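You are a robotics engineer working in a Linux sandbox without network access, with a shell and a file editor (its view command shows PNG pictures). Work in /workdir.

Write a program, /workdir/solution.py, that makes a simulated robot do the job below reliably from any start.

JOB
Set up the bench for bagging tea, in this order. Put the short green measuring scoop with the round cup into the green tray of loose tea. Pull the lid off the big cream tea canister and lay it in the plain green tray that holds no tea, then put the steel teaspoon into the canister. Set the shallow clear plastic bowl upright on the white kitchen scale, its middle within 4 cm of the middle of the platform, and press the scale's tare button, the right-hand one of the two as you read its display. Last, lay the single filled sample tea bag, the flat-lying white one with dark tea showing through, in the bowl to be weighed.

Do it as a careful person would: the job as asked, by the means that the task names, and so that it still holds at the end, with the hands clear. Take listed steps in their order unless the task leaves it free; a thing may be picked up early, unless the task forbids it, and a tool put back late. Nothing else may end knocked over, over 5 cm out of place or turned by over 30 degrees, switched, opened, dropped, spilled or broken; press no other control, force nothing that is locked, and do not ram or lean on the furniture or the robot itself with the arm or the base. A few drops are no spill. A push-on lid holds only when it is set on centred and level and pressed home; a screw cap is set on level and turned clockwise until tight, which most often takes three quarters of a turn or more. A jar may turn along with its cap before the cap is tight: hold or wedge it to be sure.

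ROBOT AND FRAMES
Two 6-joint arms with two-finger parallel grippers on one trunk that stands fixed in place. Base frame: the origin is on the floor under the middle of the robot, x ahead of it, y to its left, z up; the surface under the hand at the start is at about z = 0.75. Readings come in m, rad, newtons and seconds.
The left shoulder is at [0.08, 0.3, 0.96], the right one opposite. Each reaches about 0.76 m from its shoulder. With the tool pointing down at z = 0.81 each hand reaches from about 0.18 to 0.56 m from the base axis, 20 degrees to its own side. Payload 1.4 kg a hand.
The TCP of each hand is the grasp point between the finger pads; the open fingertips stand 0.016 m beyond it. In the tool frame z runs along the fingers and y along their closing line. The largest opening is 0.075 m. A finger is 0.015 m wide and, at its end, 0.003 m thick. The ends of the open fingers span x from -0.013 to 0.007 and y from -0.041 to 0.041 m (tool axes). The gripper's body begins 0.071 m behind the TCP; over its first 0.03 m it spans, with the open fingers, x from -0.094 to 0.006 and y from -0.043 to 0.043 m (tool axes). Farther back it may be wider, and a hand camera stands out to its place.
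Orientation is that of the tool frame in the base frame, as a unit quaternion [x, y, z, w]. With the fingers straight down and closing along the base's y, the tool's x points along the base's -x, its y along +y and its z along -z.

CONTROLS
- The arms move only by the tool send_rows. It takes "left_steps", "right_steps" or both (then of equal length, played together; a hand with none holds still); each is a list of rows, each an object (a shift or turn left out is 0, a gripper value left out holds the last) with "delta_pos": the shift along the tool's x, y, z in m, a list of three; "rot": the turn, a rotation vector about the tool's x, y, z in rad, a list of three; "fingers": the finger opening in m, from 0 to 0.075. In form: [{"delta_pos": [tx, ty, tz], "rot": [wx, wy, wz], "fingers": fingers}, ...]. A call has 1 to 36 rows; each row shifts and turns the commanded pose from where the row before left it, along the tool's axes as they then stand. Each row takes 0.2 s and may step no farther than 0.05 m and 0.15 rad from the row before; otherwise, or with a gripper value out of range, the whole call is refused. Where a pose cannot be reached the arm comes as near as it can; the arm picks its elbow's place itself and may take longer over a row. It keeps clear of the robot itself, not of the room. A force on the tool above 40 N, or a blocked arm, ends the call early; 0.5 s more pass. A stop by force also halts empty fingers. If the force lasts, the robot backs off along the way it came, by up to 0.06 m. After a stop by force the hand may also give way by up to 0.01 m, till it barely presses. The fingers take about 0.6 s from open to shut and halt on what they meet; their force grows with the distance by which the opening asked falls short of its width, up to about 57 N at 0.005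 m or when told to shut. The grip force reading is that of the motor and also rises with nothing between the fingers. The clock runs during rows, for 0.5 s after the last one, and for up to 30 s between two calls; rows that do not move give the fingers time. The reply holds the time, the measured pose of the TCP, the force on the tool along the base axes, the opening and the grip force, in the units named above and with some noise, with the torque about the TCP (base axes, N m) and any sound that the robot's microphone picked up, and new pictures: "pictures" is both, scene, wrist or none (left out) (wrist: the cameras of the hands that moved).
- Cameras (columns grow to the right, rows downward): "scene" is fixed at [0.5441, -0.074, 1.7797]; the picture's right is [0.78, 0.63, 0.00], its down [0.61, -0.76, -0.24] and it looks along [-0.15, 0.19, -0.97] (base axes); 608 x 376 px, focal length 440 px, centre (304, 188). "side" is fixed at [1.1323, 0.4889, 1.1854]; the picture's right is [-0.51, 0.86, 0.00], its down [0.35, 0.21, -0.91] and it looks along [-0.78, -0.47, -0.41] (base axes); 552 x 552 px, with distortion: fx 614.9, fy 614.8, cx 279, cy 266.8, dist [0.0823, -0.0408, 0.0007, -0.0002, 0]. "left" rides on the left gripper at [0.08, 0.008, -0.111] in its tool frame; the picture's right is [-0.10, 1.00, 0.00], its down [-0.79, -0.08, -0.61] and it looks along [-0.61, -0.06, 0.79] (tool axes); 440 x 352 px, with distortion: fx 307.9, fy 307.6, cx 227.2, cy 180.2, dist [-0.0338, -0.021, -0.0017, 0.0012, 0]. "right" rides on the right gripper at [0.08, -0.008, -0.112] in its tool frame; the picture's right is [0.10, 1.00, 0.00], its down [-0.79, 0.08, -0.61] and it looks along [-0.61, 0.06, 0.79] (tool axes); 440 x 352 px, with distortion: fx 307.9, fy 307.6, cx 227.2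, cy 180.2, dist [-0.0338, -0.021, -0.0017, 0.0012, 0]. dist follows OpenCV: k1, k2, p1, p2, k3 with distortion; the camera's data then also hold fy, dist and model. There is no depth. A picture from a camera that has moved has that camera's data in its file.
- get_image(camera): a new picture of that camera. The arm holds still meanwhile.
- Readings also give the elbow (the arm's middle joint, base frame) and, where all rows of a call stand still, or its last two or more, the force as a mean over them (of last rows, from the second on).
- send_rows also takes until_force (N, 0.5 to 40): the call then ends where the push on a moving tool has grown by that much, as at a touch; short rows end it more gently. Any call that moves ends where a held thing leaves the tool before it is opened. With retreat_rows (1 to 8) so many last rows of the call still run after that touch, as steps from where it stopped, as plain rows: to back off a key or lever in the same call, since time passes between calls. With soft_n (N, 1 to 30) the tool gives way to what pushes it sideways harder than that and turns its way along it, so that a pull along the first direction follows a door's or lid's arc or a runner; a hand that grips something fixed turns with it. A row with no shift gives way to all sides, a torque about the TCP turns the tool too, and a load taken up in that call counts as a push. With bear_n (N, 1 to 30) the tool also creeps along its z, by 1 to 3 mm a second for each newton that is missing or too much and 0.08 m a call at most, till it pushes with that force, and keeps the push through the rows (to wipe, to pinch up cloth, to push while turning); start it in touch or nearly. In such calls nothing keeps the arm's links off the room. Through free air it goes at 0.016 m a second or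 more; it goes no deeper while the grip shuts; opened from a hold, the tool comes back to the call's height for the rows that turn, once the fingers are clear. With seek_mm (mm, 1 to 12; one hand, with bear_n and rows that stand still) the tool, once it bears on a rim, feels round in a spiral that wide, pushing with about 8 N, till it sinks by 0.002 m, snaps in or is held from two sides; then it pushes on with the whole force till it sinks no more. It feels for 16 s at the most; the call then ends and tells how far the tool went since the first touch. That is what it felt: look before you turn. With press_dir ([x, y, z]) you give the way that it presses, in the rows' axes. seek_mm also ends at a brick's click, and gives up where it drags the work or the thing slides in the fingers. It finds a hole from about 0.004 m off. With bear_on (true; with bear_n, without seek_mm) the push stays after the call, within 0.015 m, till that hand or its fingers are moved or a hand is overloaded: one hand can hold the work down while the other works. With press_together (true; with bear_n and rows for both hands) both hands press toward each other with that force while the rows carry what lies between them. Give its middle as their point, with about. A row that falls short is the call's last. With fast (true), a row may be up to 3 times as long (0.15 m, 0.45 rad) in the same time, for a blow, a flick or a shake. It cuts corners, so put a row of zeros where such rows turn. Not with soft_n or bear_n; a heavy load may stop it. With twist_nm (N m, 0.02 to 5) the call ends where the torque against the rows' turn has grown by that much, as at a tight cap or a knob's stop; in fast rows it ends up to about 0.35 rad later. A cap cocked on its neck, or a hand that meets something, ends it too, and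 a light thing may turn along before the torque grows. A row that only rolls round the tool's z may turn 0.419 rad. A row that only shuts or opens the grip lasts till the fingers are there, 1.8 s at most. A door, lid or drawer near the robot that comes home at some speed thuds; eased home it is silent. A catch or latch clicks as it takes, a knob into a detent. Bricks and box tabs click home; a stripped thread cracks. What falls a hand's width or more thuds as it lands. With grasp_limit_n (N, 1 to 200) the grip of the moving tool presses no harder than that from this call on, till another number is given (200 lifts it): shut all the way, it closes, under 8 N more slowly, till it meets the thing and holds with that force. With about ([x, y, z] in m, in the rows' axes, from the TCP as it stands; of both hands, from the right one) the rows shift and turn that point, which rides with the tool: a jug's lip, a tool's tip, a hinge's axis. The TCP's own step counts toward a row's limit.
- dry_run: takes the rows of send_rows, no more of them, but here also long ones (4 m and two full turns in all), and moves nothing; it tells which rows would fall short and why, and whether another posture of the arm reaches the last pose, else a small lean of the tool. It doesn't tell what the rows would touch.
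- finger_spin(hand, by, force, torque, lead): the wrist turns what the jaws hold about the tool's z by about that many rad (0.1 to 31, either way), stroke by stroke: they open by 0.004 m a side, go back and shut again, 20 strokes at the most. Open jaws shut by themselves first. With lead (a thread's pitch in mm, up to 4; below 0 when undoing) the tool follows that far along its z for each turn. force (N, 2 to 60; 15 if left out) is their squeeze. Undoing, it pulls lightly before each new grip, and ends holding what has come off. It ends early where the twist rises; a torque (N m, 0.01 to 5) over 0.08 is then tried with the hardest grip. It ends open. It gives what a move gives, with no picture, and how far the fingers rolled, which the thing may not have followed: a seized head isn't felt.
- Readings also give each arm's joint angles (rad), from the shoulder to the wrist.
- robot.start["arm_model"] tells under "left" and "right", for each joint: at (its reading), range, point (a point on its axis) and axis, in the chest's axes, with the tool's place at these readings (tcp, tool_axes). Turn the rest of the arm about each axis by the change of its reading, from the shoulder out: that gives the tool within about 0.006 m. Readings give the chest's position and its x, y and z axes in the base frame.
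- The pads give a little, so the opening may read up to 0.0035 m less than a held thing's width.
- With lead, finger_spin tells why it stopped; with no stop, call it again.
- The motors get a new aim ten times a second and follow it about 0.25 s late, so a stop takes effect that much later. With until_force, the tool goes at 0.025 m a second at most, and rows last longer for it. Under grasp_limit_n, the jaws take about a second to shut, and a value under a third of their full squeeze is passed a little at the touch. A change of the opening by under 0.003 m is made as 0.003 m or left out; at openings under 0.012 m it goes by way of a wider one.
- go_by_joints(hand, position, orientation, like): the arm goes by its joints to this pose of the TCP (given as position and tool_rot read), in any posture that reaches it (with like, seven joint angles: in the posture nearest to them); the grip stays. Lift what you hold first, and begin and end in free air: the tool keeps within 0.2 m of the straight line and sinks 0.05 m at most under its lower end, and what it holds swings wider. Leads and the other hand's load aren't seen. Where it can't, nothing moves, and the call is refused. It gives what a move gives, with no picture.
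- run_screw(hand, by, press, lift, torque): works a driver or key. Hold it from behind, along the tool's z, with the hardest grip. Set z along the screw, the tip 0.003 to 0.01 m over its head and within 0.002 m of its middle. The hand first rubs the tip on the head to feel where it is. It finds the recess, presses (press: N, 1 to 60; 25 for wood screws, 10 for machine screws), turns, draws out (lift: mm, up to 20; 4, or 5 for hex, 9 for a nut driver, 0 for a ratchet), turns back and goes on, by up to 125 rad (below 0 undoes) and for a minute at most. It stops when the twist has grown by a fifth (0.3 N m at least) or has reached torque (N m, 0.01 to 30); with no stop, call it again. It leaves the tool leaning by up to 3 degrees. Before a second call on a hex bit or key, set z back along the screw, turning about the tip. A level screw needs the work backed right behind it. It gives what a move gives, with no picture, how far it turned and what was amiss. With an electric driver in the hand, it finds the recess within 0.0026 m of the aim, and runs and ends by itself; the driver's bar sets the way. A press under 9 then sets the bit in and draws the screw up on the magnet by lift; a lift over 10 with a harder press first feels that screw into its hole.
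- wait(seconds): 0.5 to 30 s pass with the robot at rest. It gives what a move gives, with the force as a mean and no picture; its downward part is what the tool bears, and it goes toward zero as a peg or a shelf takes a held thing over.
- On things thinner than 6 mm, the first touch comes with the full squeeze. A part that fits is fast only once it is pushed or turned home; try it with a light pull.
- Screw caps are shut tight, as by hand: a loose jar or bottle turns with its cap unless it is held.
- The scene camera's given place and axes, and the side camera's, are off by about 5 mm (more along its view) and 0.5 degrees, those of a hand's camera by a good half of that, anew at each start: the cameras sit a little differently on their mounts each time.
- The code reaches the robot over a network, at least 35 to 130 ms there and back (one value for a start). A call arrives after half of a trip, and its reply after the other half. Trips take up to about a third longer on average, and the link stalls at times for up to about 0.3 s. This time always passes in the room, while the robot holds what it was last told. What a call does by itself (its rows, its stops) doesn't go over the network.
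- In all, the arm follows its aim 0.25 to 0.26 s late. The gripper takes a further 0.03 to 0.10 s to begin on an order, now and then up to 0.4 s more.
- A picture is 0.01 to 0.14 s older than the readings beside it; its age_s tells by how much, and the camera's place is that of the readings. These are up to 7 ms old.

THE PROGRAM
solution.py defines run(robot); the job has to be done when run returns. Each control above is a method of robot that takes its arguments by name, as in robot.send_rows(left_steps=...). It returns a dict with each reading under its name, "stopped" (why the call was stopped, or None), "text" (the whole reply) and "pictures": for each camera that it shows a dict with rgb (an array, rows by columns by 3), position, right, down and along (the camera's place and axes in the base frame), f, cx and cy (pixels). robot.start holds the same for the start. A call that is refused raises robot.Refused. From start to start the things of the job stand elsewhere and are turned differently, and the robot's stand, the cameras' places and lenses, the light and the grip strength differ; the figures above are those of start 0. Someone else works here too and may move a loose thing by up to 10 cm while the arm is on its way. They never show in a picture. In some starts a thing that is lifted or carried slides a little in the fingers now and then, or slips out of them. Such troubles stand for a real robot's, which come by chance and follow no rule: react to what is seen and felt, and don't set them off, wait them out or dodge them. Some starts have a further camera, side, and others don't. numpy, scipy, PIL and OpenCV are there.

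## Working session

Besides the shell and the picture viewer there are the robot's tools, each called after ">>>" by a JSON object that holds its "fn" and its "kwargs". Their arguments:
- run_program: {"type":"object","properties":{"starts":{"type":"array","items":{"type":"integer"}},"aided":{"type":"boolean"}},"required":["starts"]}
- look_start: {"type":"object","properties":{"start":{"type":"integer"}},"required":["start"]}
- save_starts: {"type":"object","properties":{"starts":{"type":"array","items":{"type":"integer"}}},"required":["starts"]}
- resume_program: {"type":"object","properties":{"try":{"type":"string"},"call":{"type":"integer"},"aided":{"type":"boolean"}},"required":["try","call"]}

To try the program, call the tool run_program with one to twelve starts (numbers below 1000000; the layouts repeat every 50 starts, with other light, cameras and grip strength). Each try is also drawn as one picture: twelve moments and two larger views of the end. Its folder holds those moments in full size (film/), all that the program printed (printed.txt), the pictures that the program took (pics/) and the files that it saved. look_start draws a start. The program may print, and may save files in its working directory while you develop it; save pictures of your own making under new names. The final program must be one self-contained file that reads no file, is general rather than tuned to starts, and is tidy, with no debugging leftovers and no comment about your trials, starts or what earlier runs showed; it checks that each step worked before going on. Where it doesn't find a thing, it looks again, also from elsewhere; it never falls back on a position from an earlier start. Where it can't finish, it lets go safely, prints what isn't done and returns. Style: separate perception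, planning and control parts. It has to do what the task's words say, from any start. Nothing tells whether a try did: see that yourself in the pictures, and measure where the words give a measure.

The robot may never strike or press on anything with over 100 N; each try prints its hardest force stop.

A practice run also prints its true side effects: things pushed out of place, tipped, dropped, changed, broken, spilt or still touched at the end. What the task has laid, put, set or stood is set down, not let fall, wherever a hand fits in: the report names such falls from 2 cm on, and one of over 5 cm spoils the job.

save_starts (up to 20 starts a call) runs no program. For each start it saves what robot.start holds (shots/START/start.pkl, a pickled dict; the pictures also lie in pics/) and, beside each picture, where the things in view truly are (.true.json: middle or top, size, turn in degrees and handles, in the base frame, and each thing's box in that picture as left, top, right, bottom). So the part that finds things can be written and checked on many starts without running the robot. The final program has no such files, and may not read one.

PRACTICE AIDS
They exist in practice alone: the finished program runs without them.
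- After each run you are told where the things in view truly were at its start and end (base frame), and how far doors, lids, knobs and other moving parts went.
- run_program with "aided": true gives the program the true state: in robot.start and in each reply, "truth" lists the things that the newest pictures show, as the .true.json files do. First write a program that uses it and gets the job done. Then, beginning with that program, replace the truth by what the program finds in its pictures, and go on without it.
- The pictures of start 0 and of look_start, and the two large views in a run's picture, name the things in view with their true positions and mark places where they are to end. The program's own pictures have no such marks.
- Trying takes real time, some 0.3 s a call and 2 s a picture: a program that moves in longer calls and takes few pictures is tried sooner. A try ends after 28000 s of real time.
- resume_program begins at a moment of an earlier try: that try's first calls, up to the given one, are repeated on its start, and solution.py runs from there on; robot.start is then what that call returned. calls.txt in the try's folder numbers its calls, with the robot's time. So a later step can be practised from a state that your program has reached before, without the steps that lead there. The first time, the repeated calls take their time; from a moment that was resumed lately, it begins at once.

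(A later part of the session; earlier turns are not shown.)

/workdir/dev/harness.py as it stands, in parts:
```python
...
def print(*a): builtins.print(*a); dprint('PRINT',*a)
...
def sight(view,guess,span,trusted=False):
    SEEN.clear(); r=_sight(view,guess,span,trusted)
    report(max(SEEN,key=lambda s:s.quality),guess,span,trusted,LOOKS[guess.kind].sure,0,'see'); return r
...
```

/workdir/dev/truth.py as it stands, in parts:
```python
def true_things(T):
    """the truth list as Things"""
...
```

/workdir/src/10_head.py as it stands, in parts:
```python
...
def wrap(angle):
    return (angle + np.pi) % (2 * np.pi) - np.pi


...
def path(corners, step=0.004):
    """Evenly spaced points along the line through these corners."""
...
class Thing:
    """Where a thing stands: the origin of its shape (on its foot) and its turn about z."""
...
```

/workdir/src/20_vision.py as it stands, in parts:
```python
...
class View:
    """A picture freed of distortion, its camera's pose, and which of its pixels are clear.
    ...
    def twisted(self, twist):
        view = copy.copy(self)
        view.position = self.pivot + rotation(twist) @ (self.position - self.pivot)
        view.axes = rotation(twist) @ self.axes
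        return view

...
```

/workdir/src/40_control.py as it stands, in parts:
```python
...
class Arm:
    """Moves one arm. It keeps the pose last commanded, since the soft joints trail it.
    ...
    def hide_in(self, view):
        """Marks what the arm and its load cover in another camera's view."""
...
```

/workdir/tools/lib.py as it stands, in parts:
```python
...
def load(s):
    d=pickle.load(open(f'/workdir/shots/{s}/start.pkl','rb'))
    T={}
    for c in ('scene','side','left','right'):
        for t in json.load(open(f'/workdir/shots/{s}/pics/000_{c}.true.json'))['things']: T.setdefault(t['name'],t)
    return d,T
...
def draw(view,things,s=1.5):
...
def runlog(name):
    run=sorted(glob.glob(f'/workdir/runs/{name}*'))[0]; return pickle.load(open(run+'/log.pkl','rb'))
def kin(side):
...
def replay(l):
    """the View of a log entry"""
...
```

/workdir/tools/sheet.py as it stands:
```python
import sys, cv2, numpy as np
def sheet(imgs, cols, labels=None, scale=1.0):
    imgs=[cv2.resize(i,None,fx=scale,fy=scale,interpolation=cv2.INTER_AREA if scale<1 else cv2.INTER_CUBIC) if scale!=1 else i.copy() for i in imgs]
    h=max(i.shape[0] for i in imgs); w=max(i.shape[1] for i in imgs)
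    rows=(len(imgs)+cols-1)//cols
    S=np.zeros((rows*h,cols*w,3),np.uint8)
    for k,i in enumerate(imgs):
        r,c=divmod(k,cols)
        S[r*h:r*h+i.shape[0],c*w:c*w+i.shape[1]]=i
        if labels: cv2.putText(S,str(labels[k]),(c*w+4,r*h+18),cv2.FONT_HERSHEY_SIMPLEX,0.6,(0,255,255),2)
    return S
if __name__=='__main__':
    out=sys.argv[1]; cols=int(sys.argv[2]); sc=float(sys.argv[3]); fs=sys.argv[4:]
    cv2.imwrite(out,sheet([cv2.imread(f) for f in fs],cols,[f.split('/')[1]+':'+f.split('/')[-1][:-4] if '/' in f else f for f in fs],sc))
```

```bash
cd /workdir && grep -v " S " runs/009_start1/out.txt | cut -c1-210 | sed -n '1,200p' | grep -v "^.*  press" | grep -i "spoon\|MOVED\|bag\|STOP\|SOUND"; echo ======; grep -i "bag\|MOVED\|STOP\|SOUND\|FAIL\|scoop\|canister" runs/009_start3/out.txt | cut -c1-210
```

```text
[66|71s] SOUND heard: pop
[94|101s]    see#20 l spoon q1.09 [431 -66 749] yaw74 err [ 4  1 -1] -0 tw [-0.1 -0.1  0.2]
[95|103s] hold spoon left -0.49 [ 416 -104  764] pit19 lat1 roll-55 rm0.44
[98|106s]    conf#21 l spoon q1.00 [432 -66 747] yaw73 err [ 5  1 -3] -1 tw [-0.  -0.   0.1]
[108|114s]   at spoon err [0 0 8] deg [-0.2 -0.6 -0. ] lead [-2  1 -9] f [-1.6  1.3  3.6] open 25.7 0.4 T[427 -67 757] yaw74 tilt0 z[750 764]
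[109|115s]   shut spoon err [ 2 -1  8] deg [-0.7 -0.9  0.1] lead [-3  2 -9] f [ 1.3 -2.5  1.7] open 0.0 38.7 T[435 -68 757] yaw77 tilt18 z[746 769]
[110|116s] PRINT the fingers missed the spoon
[116|128s]    see#24 l spoon q0.61 [439 -73 748] yaw74 err [ 0 -4  2] -8 tw [ 0.2  0.1 -0.3]
[117|128s] hold spoon left -0.54 [ 425 -110  763] pit22 lat-3 roll-56 rm0.47
[120|132s]    conf#25 l spoon q0.46 FAIL [445 -69 748] yaw75 err [6 0 2] -7 tw [-0.   0.  -0.2]
[124|136s]    see#26 l spoon q0.78 [443 -70 748] yaw75 err [ 4 -1  2] -7 tw [-0.   0.  -0.3]
[124|136s] hold spoon left -0.54 [ 428 -106  763] pit22 lat-3 roll-56 rm0.46
[128|140s]    conf#27 l spoon q0.57 FAIL [444 -69 748] yaw76 err [5 0 2] -6 tw [ 0.   0.  -0.3]
[132|144s]    see#28 l spoon q0.88 [440 -72 748] yaw76 err [ 1 -3  2] -6 tw [ 0.  -0.  -0.4]
[132|144s] hold spoon left -0.54 [ 427 -108  763] pit22 lat-3 roll-55 rm0.45
[135|147s]    conf#29 l spoon q0.57 FAIL [444 -70 748] yaw76 err [ 5 -1  2] -6 tw [-0.   0.  -0.1]
[139|152s]    see#30 l spoon q0.80 [440 -70 747] yaw77 err [ 1 -1  1] -5 tw [-0.1  0.  -0.4]
[139|152s] PRINT the spoon was lost from sight
[205|221s] SOUND heard: click
[224|241s]    see#46 r bag q1.19 [ 436 -195  751] yaw-0 err [-4  5  1] -0 tw [-0.1 -0.2 -0.2]
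[225|242s] hold bag right -0.70 [ 408 -195  765] pit38 lat14 roll17 rm0.53
[229|246s]    conf#47 r bag q0.94 [ 433 -195  757] yaw-0 err [-7  5  7] -0 tw [-0.1  0.3  0.1]
[242|256s]   at bag err [ 0 -1  2] deg [ 0.5 -2.1 -0.1] lead [-3  0 -7] f [-5.4 -0.6  8.3] open 74.6 0.0 T[ 440 -200  757] yaw-90 tilt93 z[746 768]
[243|257s]   shut bag err [ 1 -1  3] deg [ 0.5 -2.2 -0.1] lead [-4 -1 -7] f [-4.1 -0.9  6.6] open 39.5 0.2 T[ 442 -201  766] yaw0 tilt0 z
[246|259s]   lifted bag err [ 1 -1 33] deg [ 0.5 -2.1 -0.2] lead [3 0 5] f [ 0.1  0.4 -3.8] open 39.5 0.1 T[ 441 -201  795] yaw0 tilt0 z
[246|259s] release bag right -0.46 [614 -57 812] pit37 lat17 roll21 rm0.53
[249|263s]   over bag err [ 0  0 52] deg [ 0.7 -0.4  0.4] lead [ 0  0 -2] f [-12.7  -5.   -1.2] open 39.5 0.1 T[646 -61 855] yaw0 tilt0 z
[260|271s]   down bag err [ 4  2 -1] deg [ 0.3 -0.2 -0.2] lead [ -6  -3 -11] f [-0.5  0.5  0.2] open 39.5 0.3 T[650 -59 803] yaw0 tilt0 z
[261|271s] MOVED weighing bowl [644 -57 801] -> [644 -49 801] tilt 0 hands [217 510 947] [619 -54 811]
[261|272s]   open bag err [4 2 0] deg [ 0.3 -0.5 -0.2] lead [ -6  -3 -11] f [-0.1 -0.5  1.4] open 74.6 0.2 T[650 -53 794] yaw0 tilt0 z
[264|275s]   left bag err [ 5  2 59] deg [ 0.   0.2 -0.1] lead [ 1  1 12] f [-4.6 -2.2 -3.1] open 74.6 0.0 T[649 -54 793] yaw0 tilt0 z
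======
[5|6s]    see#0 S scoop q0.86 [611 256 754] yaw-124 err [20 18  0] -1
[5|6s]    see#0 S canister q0.85 [361 258 749] yaw-0 err [16 17 -1] 
[5|6s]    see#0 S bag q1.00 [ 358 -236  750] yaw0 err [18 14  0] 0
[9|18s]    see#2 l scoop q0.84 [594 240 754] yaw-123 err [3 2 0] -0 tw [ 0.2  0.2 -0.8]
[10|19s] hold scoop left -0.04 [568 240 780] pit18 lat12 roll89 rm0.59
[14|23s]    conf#3 l scoop q0.80 [592 236 759] yaw-122 err [ 0 -2  5] 1 tw [-0.   0.2 -0.5]
[21|28s]   at scoop err [ 0 -1  1] deg [-0.2  0.1  0.1] lead [-2  1 -7] f [ 0.  -0.6  1.9] open 24.1 0.1 T[585 228 767] yaw-123 tilt0 z[754 779]
[22|31s]   shut scoop err [3 0 1] deg [-0.3 -0.7  0.3] lead [-5  1 -7] f [-1.2 -0.   1.6] open 5.6 16.6 T[587 231 767] yaw-109 tilt1 z[754 781]
[25|33s]   lifted scoop err [ 6  0 32] deg [-0.5 -1.   0.1] lead [ 3  0 10] f [ 5.  -0.3 -2. ] open 5.6 16.9 T[589 230 797] yaw-109 tilt1 z[784 810]
[25|33s] release scoop left -0.04 [520  78 797] pit19 lat11 roll87 rm0.61
[29|37s]   over scoop err [-1  1 60] deg [-0.  -0.1  0.3] lead [ 1 -1  0] f [ 3.1 -0.8  1.4] open 5.6 16.7 T[533  75 836] yaw-131 tilt2 z[823 850]
[39|45s]   down scoop err [3 0 0] deg [-1.1 -1.2 -0.5] lead [ -8   5 -11] f [ 1.8 -0.9  1.4] open 5.6 16.5 T[537  74 777] yaw-132 tilt0 z[765 790]
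[40|46s]   open scoop err [ 6 -2  2] deg [-1.6 -2.  -0.5] lead [-12   6 -13] f [ 1.3 -1.1  1.7] open 23.4 0.0 T[536  80 781] yaw-143 tilt9 z[763 800]
[43|49s]   left scoop err [ 6 -3 61] deg [-1.4 -1.8 -0.6] lead [ 3  0 11] f [ 0.3  0.3 -1.9] open 23.6 0.0 T[535  81 781] yaw-143 tilt9 z[763 800]
[50|58s]    see#11 l canister q0.95 [347 242 752] yaw-0 err [2 1 2]  tw [-0.2 -0.1  0.2]
[51|60s] hold canister left -0.03 [342 243 884] pit15 lat-0 roll-0 rm0.82
[54|62s]    conf#12 l canister q0.95 [347 238 755] yaw-0 err [ 2 -3  5]  tw [-0.3 -0.3  0.1]
[60|67s]   at canister err [0 0 1] deg [-0.4  0.4 -0.6] lead [-1  1 -4] f [-3.4  0.9  2.4] open 45.6 0.0 T[345 241 858] yaw88 tilt0 z[836 880]
[61|68s]   shut canister err [0 0 0] deg [-0.5  0.4 -0.5] lead [ 0  1 -4] f [0.5 0.1 2.2] open 20.3 54.1 T[345 241 858] yaw88 tilt0 z[836 880]
[62|69s] SOUND heard: pop
[64|70s]   lifted canister err [-1  0 30] deg [-0.7  0.8 -0.6] lead [3 0 6] f [-1.  -0.2 -2.7] open 20.2 53.2 T[343 241 887] yaw88 tilt0 z[865 909]
[64|70s] release canister left -0.03 [576 268 824] pit16 lat-23 roll8 rm0.59
[68|75s]   over canister err [-2  1 63] deg [ 0.5  1.2 -0.3] lead [ 2 -1  7] f [ 5.6  0.4 -0.9] open 20.3 53.7 T[577 259 862] yaw108 tilt23 z[813 911]
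[70|76s] MOVED spare tray [591 236 754] -> [591 237 762] tilt None hands [582 268 869] [ 239 -340 1000]
[71|77s] MOVED spare tray [591 237 762] -> [589 236 774] tilt None hands [583 270 854] [ 239 -340 1000]
[77|82s]   down canister err [ 7 -2 20] deg [-1.2 -2.  -0.9] lead [-18   4 -35] f [2.  1.  7.8] open 17.8 54.0 T[586 263 817] yaw105 tilt10 z[783 852]
[78|82s] MOVED spare tray [589 236 774] -> [587 252 754] tilt None hands [580 263 841] [ 239 -340 1000]
[78|83s]   open canister err [ 5 -5 17] deg [-1.8 -1.4 -0.8] lead [-16   7 -33] f [ 1.3 -0.2  6.9] open 45.5 0.1 T[583 274 807] yaw105 tilt36 z[747 867]
[81|87s]   left canister err [ 6 -4 78] deg [-1.8 -1.3 -0.6] lead [2 1 8] f [ 8.   0.9 -0.5] open 45.8 0.1 T[579 269 806] yaw107 tilt33 z[747 865]
[86|93s]    see#19 l open canister q1.14 [346 242 750] yaw-0 err [1 0 0]  tw [-0.2 -0.3 -0.1]
[126|134s]    see#27 l open canister q1.14 [347 242 750] yaw-0 err [2 0 0]  tw [-0.2 -0.3  0. ]
[156|171s] MOVED teaspoon [345 208 827] -> [346 214 822] tilt 54 hands [218 499 999] [467 -49 822]
[171|187s] MOVED teaspoon [346 214 822] -> [347 218 817] tilt 54 hands [218 500 999] [ 403 -147  946]
[185|201s] SOUND heard: click
[192|209s] MOVED teaspoon [347 218 817] -> [347 222 812] tilt 54 hands [218 500 999] [ 282 -246  929]
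[193|211s]    see#43 r bag q1.20 [ 339 -248  751] yaw0 err [-1  2  1] 0 tw [ 0.1 -0.1  0.2]
[194|212s] hold bag right -0.25 [ 317 -248  767] pit15 lat3 roll11 rm0.58
[197|215s]    conf#44 r bag q0.98 [ 339 -247  750] yaw0 err [-1  3  0] 0 tw [ 0.   0.1 -0.1]
[206|222s]   at bag err [0 0 0] deg [-0.1  0.2  0.3] lead [-1  0 -5] f [-2.2 -0.5  9.3] open 74.6 0.0 T[ 340 -250  757] yaw-90 tilt93 z[746 768]
[207|223s]   shut bag err [0 0 0] deg [0.  0.2 0.3] lead [-2  0 -5] f [-2.6 -0.2  7.3] open 40.1 3.1 T[ 339 -250  770] yaw0 tilt0 z
[208|223s] STOPPED stopped in row 1 (right hand): the held thing left the tool; the commanded pose is now the measured one
[208|223s] PRINT the right arm was stopped: stopped in row 1 (right hand): the held thing left the tool; the commanded pose is now the measured one
[211|228s]    see#46 r bowl q0.28 FAIL [492 -96 784] yaw0 err [-46  -1   2]  tw [ 0. -0. -0.]
[213|231s]    see#47 S bowl q0.55 FAIL [570 -77 752] yaw-0 err [ 32  18 -30] 
[215|234s]    see#48 r bowl q0.21 FAIL [ 502 -101  784] yaw-0 err [-36  -6   2]  tw [0. 0. 0.]
```

```bash
cd /workdir && grep -i "MOVED\|STOP\|SOUND\|FAIL\|conf#\|spoon" runs/009_start5/out.txt | cut -c1-200; echo =====; grep -i "MOVED\|STOP\|SOUND\|FAIL\|conf#\|spoon\|bowl\|bag" runs/009_start0/out.txt | cut -c1-200
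```

```text
[5|6s]    see#0 S spoon q0.94 [ 440 -168  750] yaw62 err [ 3 -8  0] -1
[14|24s]    conf#3 l scoop q0.84 [692 189 749] yaw-122 err [ 1  1 -5] 1 tw [-0.  -0.2  0.4]
[54|64s]    conf#12 l canister q0.90 [472 160 744] yaw0 err [ 4  2 -6]  tw [ 0.   0.1 -0. ]
[63|71s] SOUND heard: pop
[74|81s] MOVED spare tray [691 186 754] -> [693 178 754] tilt None hands [659 174 826] [ 241 -341  999]
[93|106s]    see#20 r spoon q1.17 [ 439 -170  749] yaw62 err [  2 -10  -1] -1 tw [0.2 0.  0.2]
[94|108s] hold spoon right -0.46 [ 416 -213  763] pit19 lat-24 roll-50 rm0.96
[97|111s]    conf#21 r spoon q0.96 [ 438 -163  745] yaw62 err [ 1 -3 -5] -1 tw [ 0.5 -0.2  0.5]
[105|117s]   at spoon err [0 0 3] deg [0.7 0.2 0.3] lead [-3  0 -6] f [-1.3 -0.8  5.3] open 25.8 0.1 T[ 437 -160  757] yaw63 tilt0 z[750 764]
[106|118s]   shut spoon err [1 0 3] deg [ 0.7 -0.2  0.2] lead [-4  0 -6] f [-0.8 -1.   3.4] open 7.8 57.2 T[ 439 -160  757] yaw64 tilt1 z[750 764]
[109|121s]   lifted spoon err [ 3  0 34] deg [ 0.6 -0.1  0.2] lead [3 1 5] f [ 5.4 -0.7 -3. ] open 7.8 56.8 T[ 440 -161  788] yaw64 tilt1 z[781 795]
[109|121s] release spoon right -0.26 [476 115 877] pit33 lat41 roll-107 rm0.26
[112|127s]   over spoon err [ -1  -2 101] deg [0.4 0.9 0.3] lead [ 1  2 -1] f [ -4.4 -10.   -1.7] open 7.8 57.0 T[470 136 927] yaw107 tilt77 z[857 997]
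[122|135s]   down spoon err [ 0  0 -7] deg [ 0.5 -0.4 -0.1] lead [  0  -4 -10] f [0.1 0.3 1.5] open 7.8 56.7 T[474 136 820] yaw104 tilt78 z[749 890]
[123|136s]   open spoon err [ 1  3 -4] deg [ 1.1 -1.5 -0. ] lead [ -2  -6 -13] f [0.5 1.9 2.4] open 25.8 0.1 T[475 131 817] yaw105 tilt74 z[749 886]
[126|139s]   left spoon err [ 2  4 55] deg [ 1.1 -1.4 -0. ] lead [ 1  2 13] f [-2.7 -5.4 -1.7] open 25.8 0.0 T[475 131 817] yaw107 tilt72 z[748 885]
[136|157s]    conf#30 r bowl q1.00 [476  -4 744] yaw-0 err [ 6 -4 -6]  tw [0.2 0.3 0.1]
[174|194s]    conf#38 r loaded scale q0.85 [ 631 -168  746] yaw-16 err [ 2 -4 -4] -1 tw [0.2 0.  0.1]
[176|196s]    conf#39 r loaded scale q0.77 [ 631 -166  745] yaw-16 err [ 2 -2 -5] -1 tw [ 0.2  0.1 -0.1]
[182|201s] SOUND heard: click
[192|209s] MOVED weighing bowl [ 641 -147  801] -> [ 636 -146  805] tilt 4 hands [ 222  500 1000] [ 534 -153  780]
[206|228s]    conf#44 r bag q1.00 [ 439 -299  743] yaw-0 err [-1  1 -7] -0 tw [0.  0.3 0. ]
[231|249s] MOVED weighing bowl [ 636 -146  805] -> [ 641 -146  801] tilt 0 hands [ 221  500 1000] [ 621 -153  797]
[235|251s] MOVED weighing bowl [ 641 -146  801] -> [ 644 -153  801] tilt 0 hands [ 221  500 1000] [ 623 -152  797]
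=====
[5|6s]    see#0 S spoon q0.98 [379 -79 750] yaw89 err [ 12 -10   0] 0
[5|6s]    see#0 S bowl q1.00 [433  91 751] yaw-0 err [13 -9  1] 
[5|6s]    see#0 S bag q0.85 [ 397 -208  750] yaw-0 err [ 7 -8  0] -0
[13|23s]    conf#3 l scoop q0.95 [643 285 759] yaw-122 err [ 1 -2  5] 1 tw [-0.1  0.4 -0.4]
[54|64s]    conf#12 l canister q0.91 [404 269 756] yaw0 err [2 0 6]  tw [ 0.2 -0.2 -0.1]
[62|70s] SOUND heard: pop
[91|102s]    see#20 l spoon q1.04 [364 -88 752] yaw89 err [ -3 -19   2] -0 tw [ 0.2 -0.2  0.3]
[92|103s] hold spoon left -0.17 [ 363 -126  767] pit16 lat-12 roll-36 rm0.55
[96|107s]    conf#21 l spoon q0.91 [361 -95 752] yaw88 err [ -6 -26   2] -1 tw [ 0.1 -0.   0.1]
[104|113s]   at spoon err [ 0 -1 10] deg [-0.6 -0.3  0. ] lead [ -4   3 -12] f [ 4.1 -3.7  4.1] open 25.9 0.2 T[367 -69 757] yaw89 tilt0 z[750 764]
[105|114s]   shut spoon err [-3  0 10] deg [-0.5  0.3  0.1] lead [  0   2 -11] f [ 3.5 -4.5  3.4] open 7.9 57.0 T[364 -69 757] yaw87 tilt4 z[749 766]
[108|117s]   lifted spoon err [-2 -1 42] deg [-0.8  0.2  0.1] lead [ 1 -2 10] f [ 0.7 -0.4 -1.5] open 7.9 57.6 T[365 -71 788] yaw87 tilt4 z[780 797]
[108|117s] release spoon left -0.07 [428 292 867] pit59 lat66 roll29 rm0.36
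[111|124s]   over spoon err [ 1 -3 96] deg [ 0.3  1.1 -0.7] lead [-1  3  4] f [ 0.6 -1.6 -0.2] open 7.9 56.7 T[423 283 908] yaw-147 tilt60 z[843 973]
[122|133s]   down spoon err [0 0 2] deg [-0.2 -1.4  0.3] lead [-2  0 -4] f [-0.9  0.1 -1.4] open 7.7 57.0 T[425 286 815] yaw-142 tilt61 z[750 880]
[123|134s]   open spoon err [-1  0  0] deg [ 0.1 -0.6  0.1] lead [ 0  0 -2] f [ 0.9 -0.  -1.1] open 25.9 0.0 T[424 286 814] yaw-142 tilt61 z[750 879]
[126|137s]   left spoon err [-1  1 59] deg [ 0.1 -0.6  0.1] lead [ 1 -2  4] f [ 3.9 -1.2 -3.1] open 25.9 0.0 T[424 286 814] yaw-141 tilt61 z[750 879]
[135|153s]    see#29 r bowl q1.20 [422  94 749] yaw-0 err [ 2 -6 -1]  tw [-0.2 -0.3  0.1]
[136|154s] hold bowl right -0.03 [367  40 782] pit22 lat12 roll89 rm0.53
[139|158s]    conf#30 r bowl q1.00 [422  94 747] yaw-0 err [ 2 -6 -3]  tw [ 0.1 -0.  -0. ]
[146|164s]   at bowl err [0 0 0] deg [-0.  -0.3 -0.1] lead [ 1 -3 -5] f [-1.3 -0.9  2.3] open 30.7 0.1 T[420 100 769] yaw-90 tilt0 z[750 788]
[147|167s]   shut bowl err [ 2 -1 -2] deg [-0.1 -0.4 -0.1] lead [-1 -2 -4] f [-1.2 -0.4  1.1] open 2.6 23.2 T[426  93 774] yaw-99 tilt5 z[747 802]
[150|169s]   lifted bowl err [ 2  0 30] deg [-0.1 -0.4 -0.1] lead [4 2 7] f [-1.7 -1.1 -2. ] open 2.6 23.2 T[427  93 806] yaw-99 tilt5 z[778 833]
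[150|169s] release bowl right -0.03 [518 -99 816] pit24 lat6 roll76 rm0.75
[154|173s]   over bowl err [-1  1 57] deg [-0.2 -0.2 -0.4] lead [ 1 -1 -7] f [-0.1 -0.3  0.6] open 2.6 23.2 T[583 -58 869] yaw-111 tilt5 z[842 897]
[162|180s]   down bowl err [ 0  0 -8] deg [-0.3  0.2  0.1] lead [ 1  0 -5] f [-1.6 -0.2  1.8] open 2.6 23.7 T[584 -60 804] yaw-110 tilt4 z[777 831]
[163|181s]   open bowl err [ 0  0 -9] deg [-0.2  0.3  0.4] lead [ 1  0 -4] f [-3.  -0.7  1. ] open 29.5 0.0 T[585 -59 801] yaw-111 tilt0 z[782 820]
[166|184s]   left bowl err [ 2  1 54] deg [-0.1  0.1  0.5] lead [ 2 -1  6] f [ 8.8  2.3 -0.6] open 29.5 0.0 T[585 -59 801] yaw-111 tilt0 z[782 820]
[169|188s]    see#36 r bowl q1.03 [587 -64 780] yaw0 err [ 2 -5 -2]  tw [ 0.  -0.2  0. ]
[179|200s]    conf#38 r loaded scale q0.94 [581 -67 750] yaw-15 err [ 2 -3  0] -0 tw [0.1 0.  0. ]
[184|204s]    conf#39 r loaded scale q0.96 [580 -67 750] yaw-15 err [ 1 -3  0] -0 tw [ 0.1  0.1 -0. ]
[191|211s] SOUND heard: click
[201|220s] MOVED weighing bowl [585 -59 801] -> [602 -61 801] tilt 0 hands [218 500 998] [482 -56 820]
[204|228s]    see#42 r bowl q1.07 [602 -65 780] yaw0 err [ 0 -4 -2]  tw [-0.1  0.2  0.1]
[206|231s]    see#43 r bag q1.20 [ 387 -202  749] yaw0 err [-3 -2 -1] 0 tw [-0.1 -0.2 -0.2]
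[207|232s] hold bag right -0.60 [ 360 -202  764] pit33 lat12 roll18 rm0.51
[210|235s]    conf#44 r bag q0.98 [ 387 -201  745] yaw0 err [-3 -1 -5] 0 tw [0.1 0.2 0. ]
[218|241s]   at bag err [ 0 -1  2] deg [-0.5 -0.5  0.1] lead [ 0  0 -4] f [-4.2  0.3  6.9] open 74.6 0.1 T[ 390 -200  757] yaw-90 tilt93 z[746 768]
[219|242s]   shut bag err [2 0 3] deg [-0.5 -1.1  0. ] lead [-2  0 -5] f [-1.2  0.2  4.4] open 39.8 0.9 T[ 392 -199  759] yaw0 tilt0 z
[222|245s]   lifted bag err [ 1 -1 33] deg [-0.4 -0.9 -0.1] lead [3 2 4] f [ 0.4  0.2 -3.5] open 39.8 0.7 T[ 391 -200  784] yaw0 tilt0 z
[222|245s] release bag right -0.39 [576 -70 800] pit34 lat8 roll11 rm0.59
[226|250s]   over bag err [ 2 -2 59] deg [ 0.2 -0.5 -0.7] lead [-2  2 -9] f [2.3 1.9 1.9] open 39.8 0.2 T[604 -65 847] yaw0 tilt0 z
[235|257s]   down bag err [3 1 1] deg [ 0.4 -1.4 -0. ] lead [ -7  -1 -11] f [-0.5  0.2  2.4] open 39.8 0.2 T[606 -62 795] yaw0 tilt0 z
[236|258s]   open bag err [2 1 1] deg [ 0.2 -1.3  0. ] lead [ -6  -1 -11] f [-2.3 -1.8  1.7] open 74.9 0.1 T[606 -71 795] yaw0 tilt0 z
[239|261s]   left bag err [ 3  2 61] deg [ 0.2 -1.5  0. ] lead [ 2  3 12] f [-2.9 -3.1 -4.1] open 74.9 0.1 T[605 -72 794] yaw0 tilt0 z
[242|266s]    see#50 r bowl q1.07 [602 -69 780] yaw-0 err [ 1 -3 -2]  tw [-0.  -0.1  0.1]
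```

```bash
cd /workdir && grep "plain tray\|tea tray" runs/009_start3/out.txt | cut -c1-150; grep "tare" runs/009_start5/out.txt | cut -c1-170; cat > tools/multi.py <<'EOF'
"""multi.py RUNGLOB cols scale tag,tag : pictures with these tags over several runs"""
from lib import *
I=[];lab=[]
for run in sorted(sum((glob.glob(f'/workdir/runs/{g}*') for g in sys.argv[1].split(',')),[])):
    L=pickle.load(open(run+'/log.pkl','rb'))
    for w in sys.argv[4].split(','):
        w,_,o=w.partition('+')
        for i,l in enumerate(L):
            if w in l['tag'] and i+int(o or 0)<len(L):
                j=i+int(o or 0); I.append(L[j]['pic']['rgb'][:,:,::-1].copy()); lab.append(f"{run.split('start')[1]}#{j} {L[j]['tag']}")
cv2.imwrite('/workdir/view/a.png',sheet(I,int(sys.argv[2]),lab,float(sys.argv[3])))
EOF
python3 tools/multi.py 009_start0,009_start5,009_start3 5 0.72 "scoop over,canister over,spoon over,bowl over,bag over,scoop left+1,canister left+1,spoon left+1,bag left+1,bag lifted"
```

```text
[5|6s]    see#0 S tea tray q0.89 [621  87 751] yaw2 err [19 17  1] -0
[5|6s]    see#0 S plain tray q0.85 [610 254 751] yaw4 err [19 18  1] 1
[7|13s]    see#1 l tea tray q1.05 [604  71 751] yaw-178 err [2 1 1] 0 tw [0.6 5.4 3.8]
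[46|54s]    see#9 l tea tray q0.75 [597  73 751] yaw1 err [-2 -1  1] 1 tw [-0.   0.6  0.4]
[48|56s]    see#10 l plain tray q0.54 [581 255 753] yaw5 err [-10  19   3] 2 tw [ 0.1  0.2 -0.4]
[84|91s]    see#18 l plain tray q0.85 [585 263 760] yaw2 err [-2 11 10] 2 tw [-0.1  0.1  0.9]
[187|204s]   touch tare err [-1  0 -1] deg [ 0.2  0.1 -0.1] lead [  0   1 -11] f [-5.6 -2.9  3.7] open 0.0 44.1 T[ 540 -151  771] yaw0 tilt0 z
[188|206s]   press tare err [-1  0 -1] deg [ 0.2  0.1 -0.1] lead [  0   2 -15] f [-6.7 -2.6  6.9] open 0.0 43.5 T[ 540 -151  771] yaw0 tilt0 z
[189|207s]   press tare err [-1  0 -1] deg [ 0.2  0.1 -0.1] lead [ -1   2 -20] f [-7.8 -3.1 10.2] open 0.0 44.3 T[ 540 -151  771] yaw0 tilt0 z
[190|208s]   press tare err [-1  0 -1] deg [ 0.2  0.1 -0.1] lead [ -1   1 -25] f [-9.1 -3.7 12.4] open 0.0 43.8 T[ 540 -151  771] yaw0 tilt0 z
[191|209s]   press tare err [-1  0 -2] deg [ 0.2  0.1 -0.1] lead [  0   1 -29] f [-9.9 -3.6 14.6] open 0.0 43.6 T[ 539 -151  771] yaw0 tilt0 z
[192|210s]   press tare err [-1  0 -3] deg [ 0.1  0.3 -0. ] lead [  0   1 -33] f [-12.2  -3.9  16.5] open 0.0 43.7 T[ 539 -151  770] yaw0 tilt0 z
[193|212s]   press tare err [-1  0 -3] deg [ 0.1  0.3 -0. ] lead [  0   1 -38] f [-13.   -4.8  19.2] open 0.0 43.7 T[ 539 -151  770] yaw0 tilt0 z
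[195|213s]   left tare err [-4 -1 31] deg [-0.3  1.3 -0.2] lead [2 3 7] f [-3.3 -0.9 -2.1] open 0.0 44.0 T[ 540 -151  772] yaw0 tilt0 z
```

View /workdir/view/a.png

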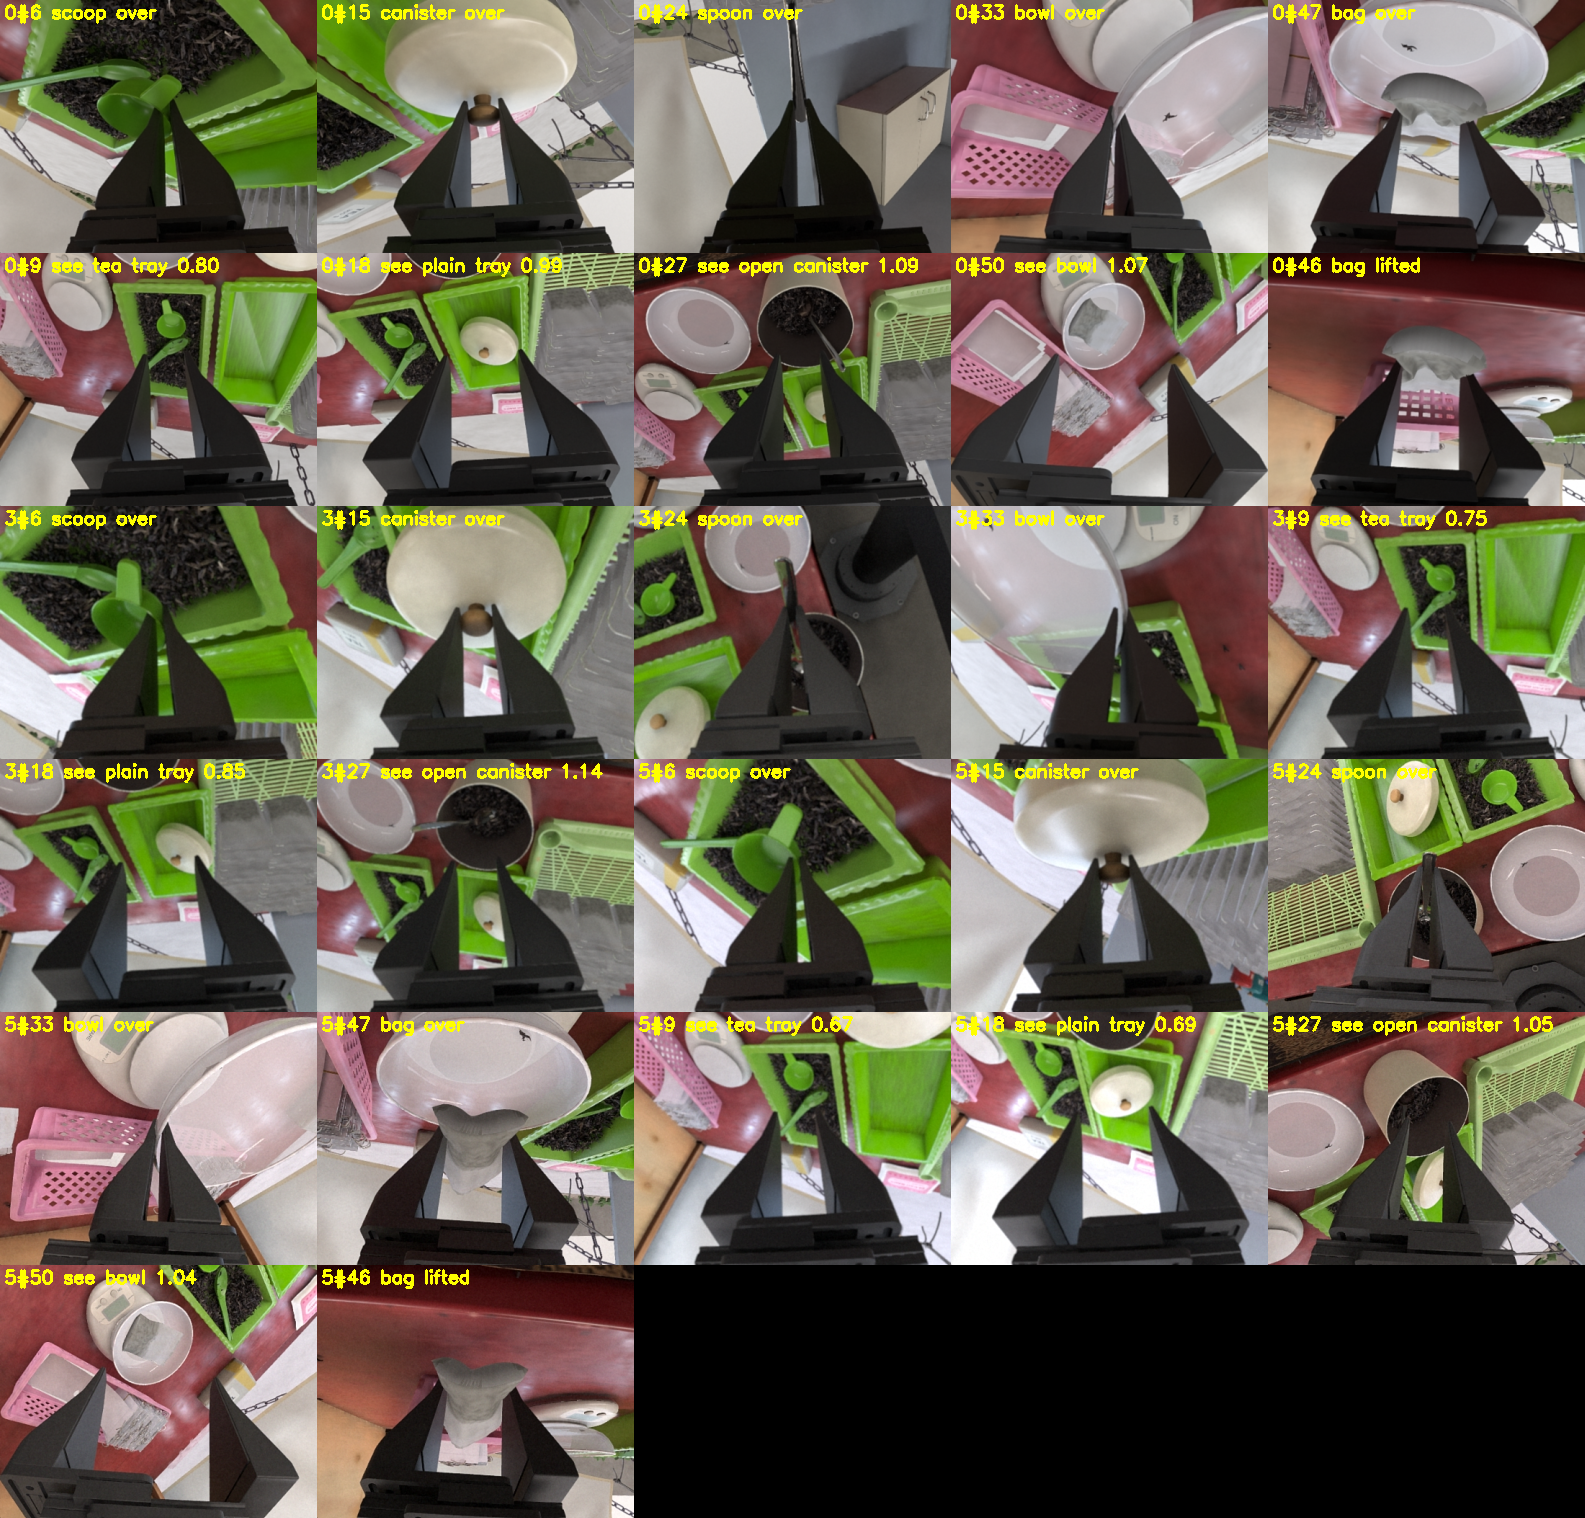

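```bash
cd /workdir && cat > tools/fits.py <<'EOF'
"""fits.py cols scale RUN:idx,idx RUN:idx.. : draws the logged fits"""
from lib import *
I=[]; lab=[]; s=float(sys.argv[2])
for arg in sys.argv[3:]:
    run,ws=arg.split(':'); L=runlog(run); idx=[]
    for w in ws.split(','):
        if w[0].isdigit():
            a=w.split('-'); idx+=range(int(a[0]),min(int(a[-1])+1,len(L)))
        else: idx+=[i for i,l in enumerate(L) if w in l['tag']]
    for i in idx:
        l=L[i]; v=replay(l); S=l.get('sights',[])
        if S and l['cam']!='scene': v=v.twisted(S[-1][7])
        I.append(draw(v,[Thing(x[0],x[5],x[6]) for x in S],s)); lab.append(f"{run[4:]}#{i} {l['tag']}")
cv2.imwrite('/workdir/view/a.png',sheet(I,int(sys.argv[1]),lab,1))
EOF
sed -i "s#run=sorted(glob.glob(f'/workdir/runs/{name}\*'))\[0\]#run=(glob.glob(f'/workdir/runs/{name}')+sorted(glob.glob(f'/workdir/runs/{name}*')))[0]#" tools/lib.py
python3 tools/fits.py 2 1.7 009_start3:10,18 009_start5:10 009_start1:10
```

```text
(no output)
```

View /workdir/view/a.png

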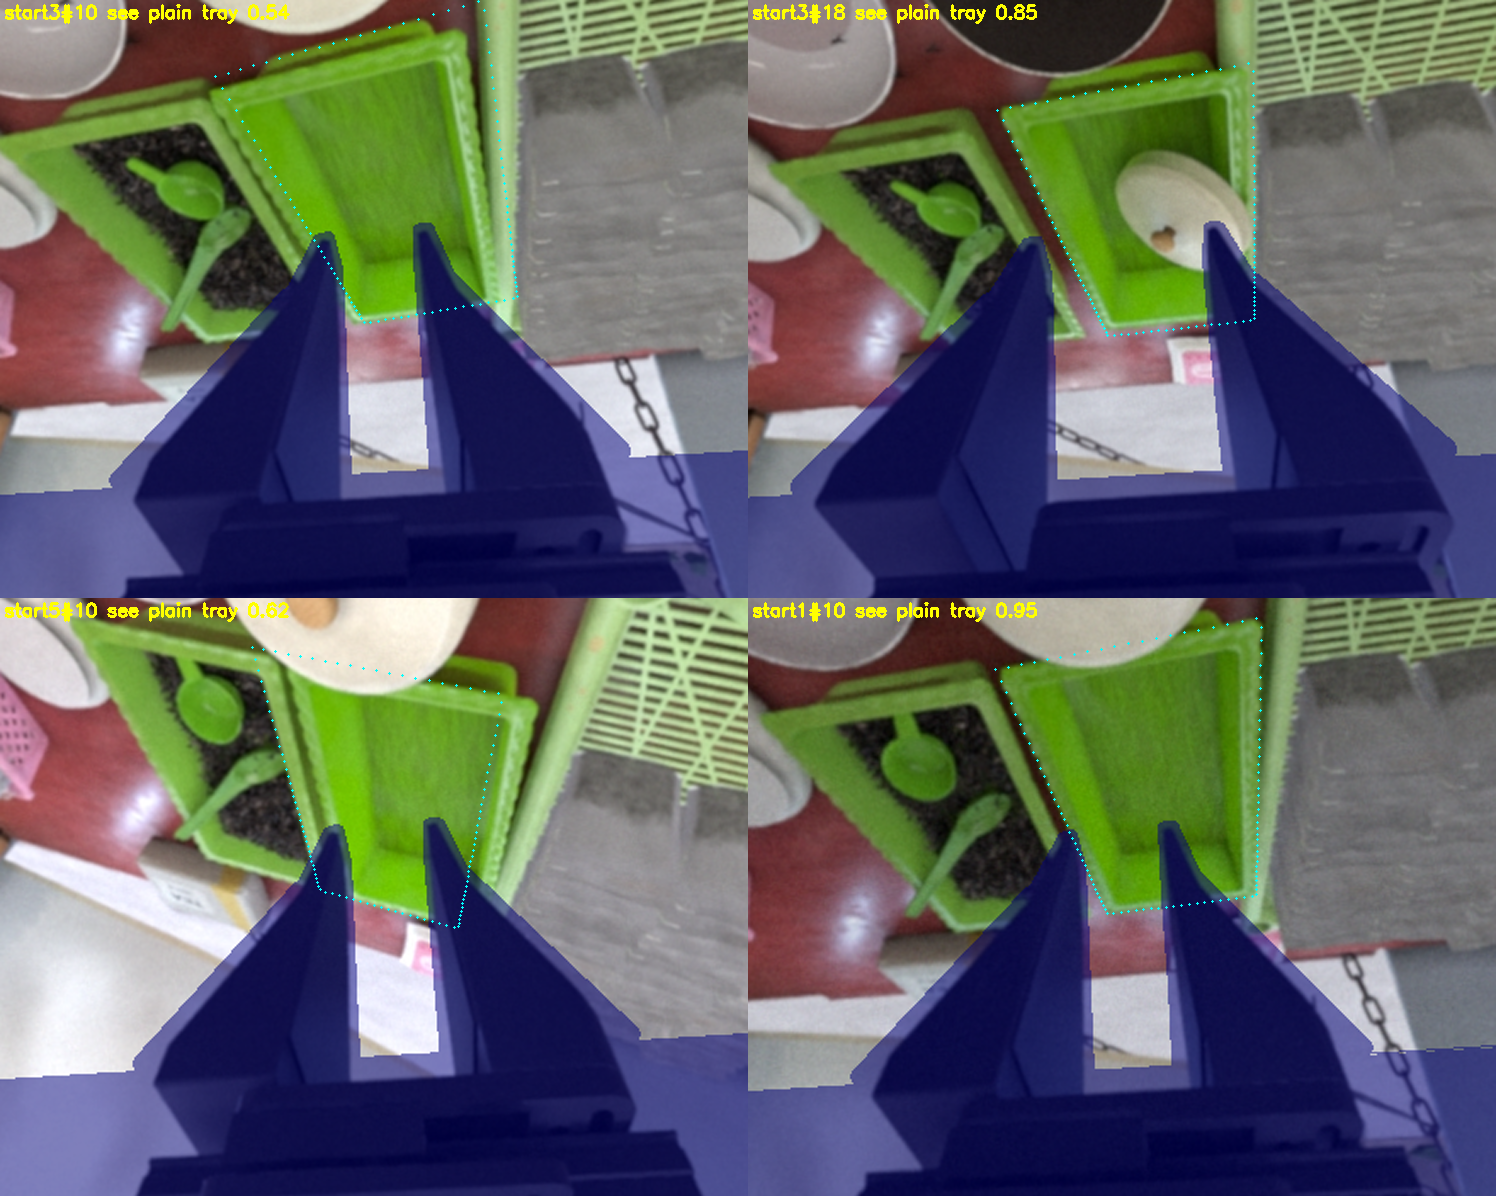

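```bash
cd /workdir && cat > tools/t_rel.py <<'EOF'
from lib import *
class Fake:
    def __init__(s,d): s.start=d
R={}
for s in range(40):
    d,T=load(s); W=true_things(T); v=View(d['pictures']['scene'])
    for side in('left','right'): Arm(Fake(d),side).hide_in(v)
    E={}
    for k in('tea tray','plain tray','scale','basket','bowl'):
        g=sight(v,Thing(k,W[k].place+[0.01,0.01,0]),0.1)
        if g: E[k]=np.r_[(g.thing.place-W[k].place)[:2]*1000,np.degrees(wrap(2*(g.thing.yaw-W[k].yaw))/2)]
    for a,b in(('plain tray','tea tray'),('basket','scale'),('tea tray','scale')):
        if a in E and b in E: R.setdefault((a,b),[]).append(np.r_[s,E[a]-E[b]])
for k,r in R.items():
    r=np.array(r); print(k,len(r),'mean',r[:,1:].mean(0),'sd',r[:,1:].std(0),'max',abs(r[:,1:]).max(0), r[abs(r[:,1:3]).max(1)>5][:,0])
EOF
python3 tools/t_rel.py; python3 - <<'EOF'
import sys; sys.path.insert(0,'/workdir/tools')
from lib import *
I=[]
for r in('009_start0','009_start5','009_start3'):
    f=sorted(glob.glob(f'/workdir/runs/{r}/film/*'))[-1]; I.append(cv2.imread(f))
cv2.imwrite('/workdir/view/a.png',sheet(I,2,None,1.2))
EOF
```

```text
('plain tray', 'tea tray') 40 mean [ 0.089 -0.146  0.622] sd [1.212 0.76  0.144] max [3.88  1.613 0.939] []
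('tea tray', 'scale') 40 mean [-0.325  0.016 -0.411] sd [1.137 1.004 0.269] max [3.054 3.242 1.313] []
('basket', 'scale') 37 mean [-0.175  2.903 -0.52 ] sd [2.051 4.618 0.46 ] max [ 7.011 22.417  1.941] [ 5.  6.  7.  8. 14. 15. 19. 20. 28. 34.]
```

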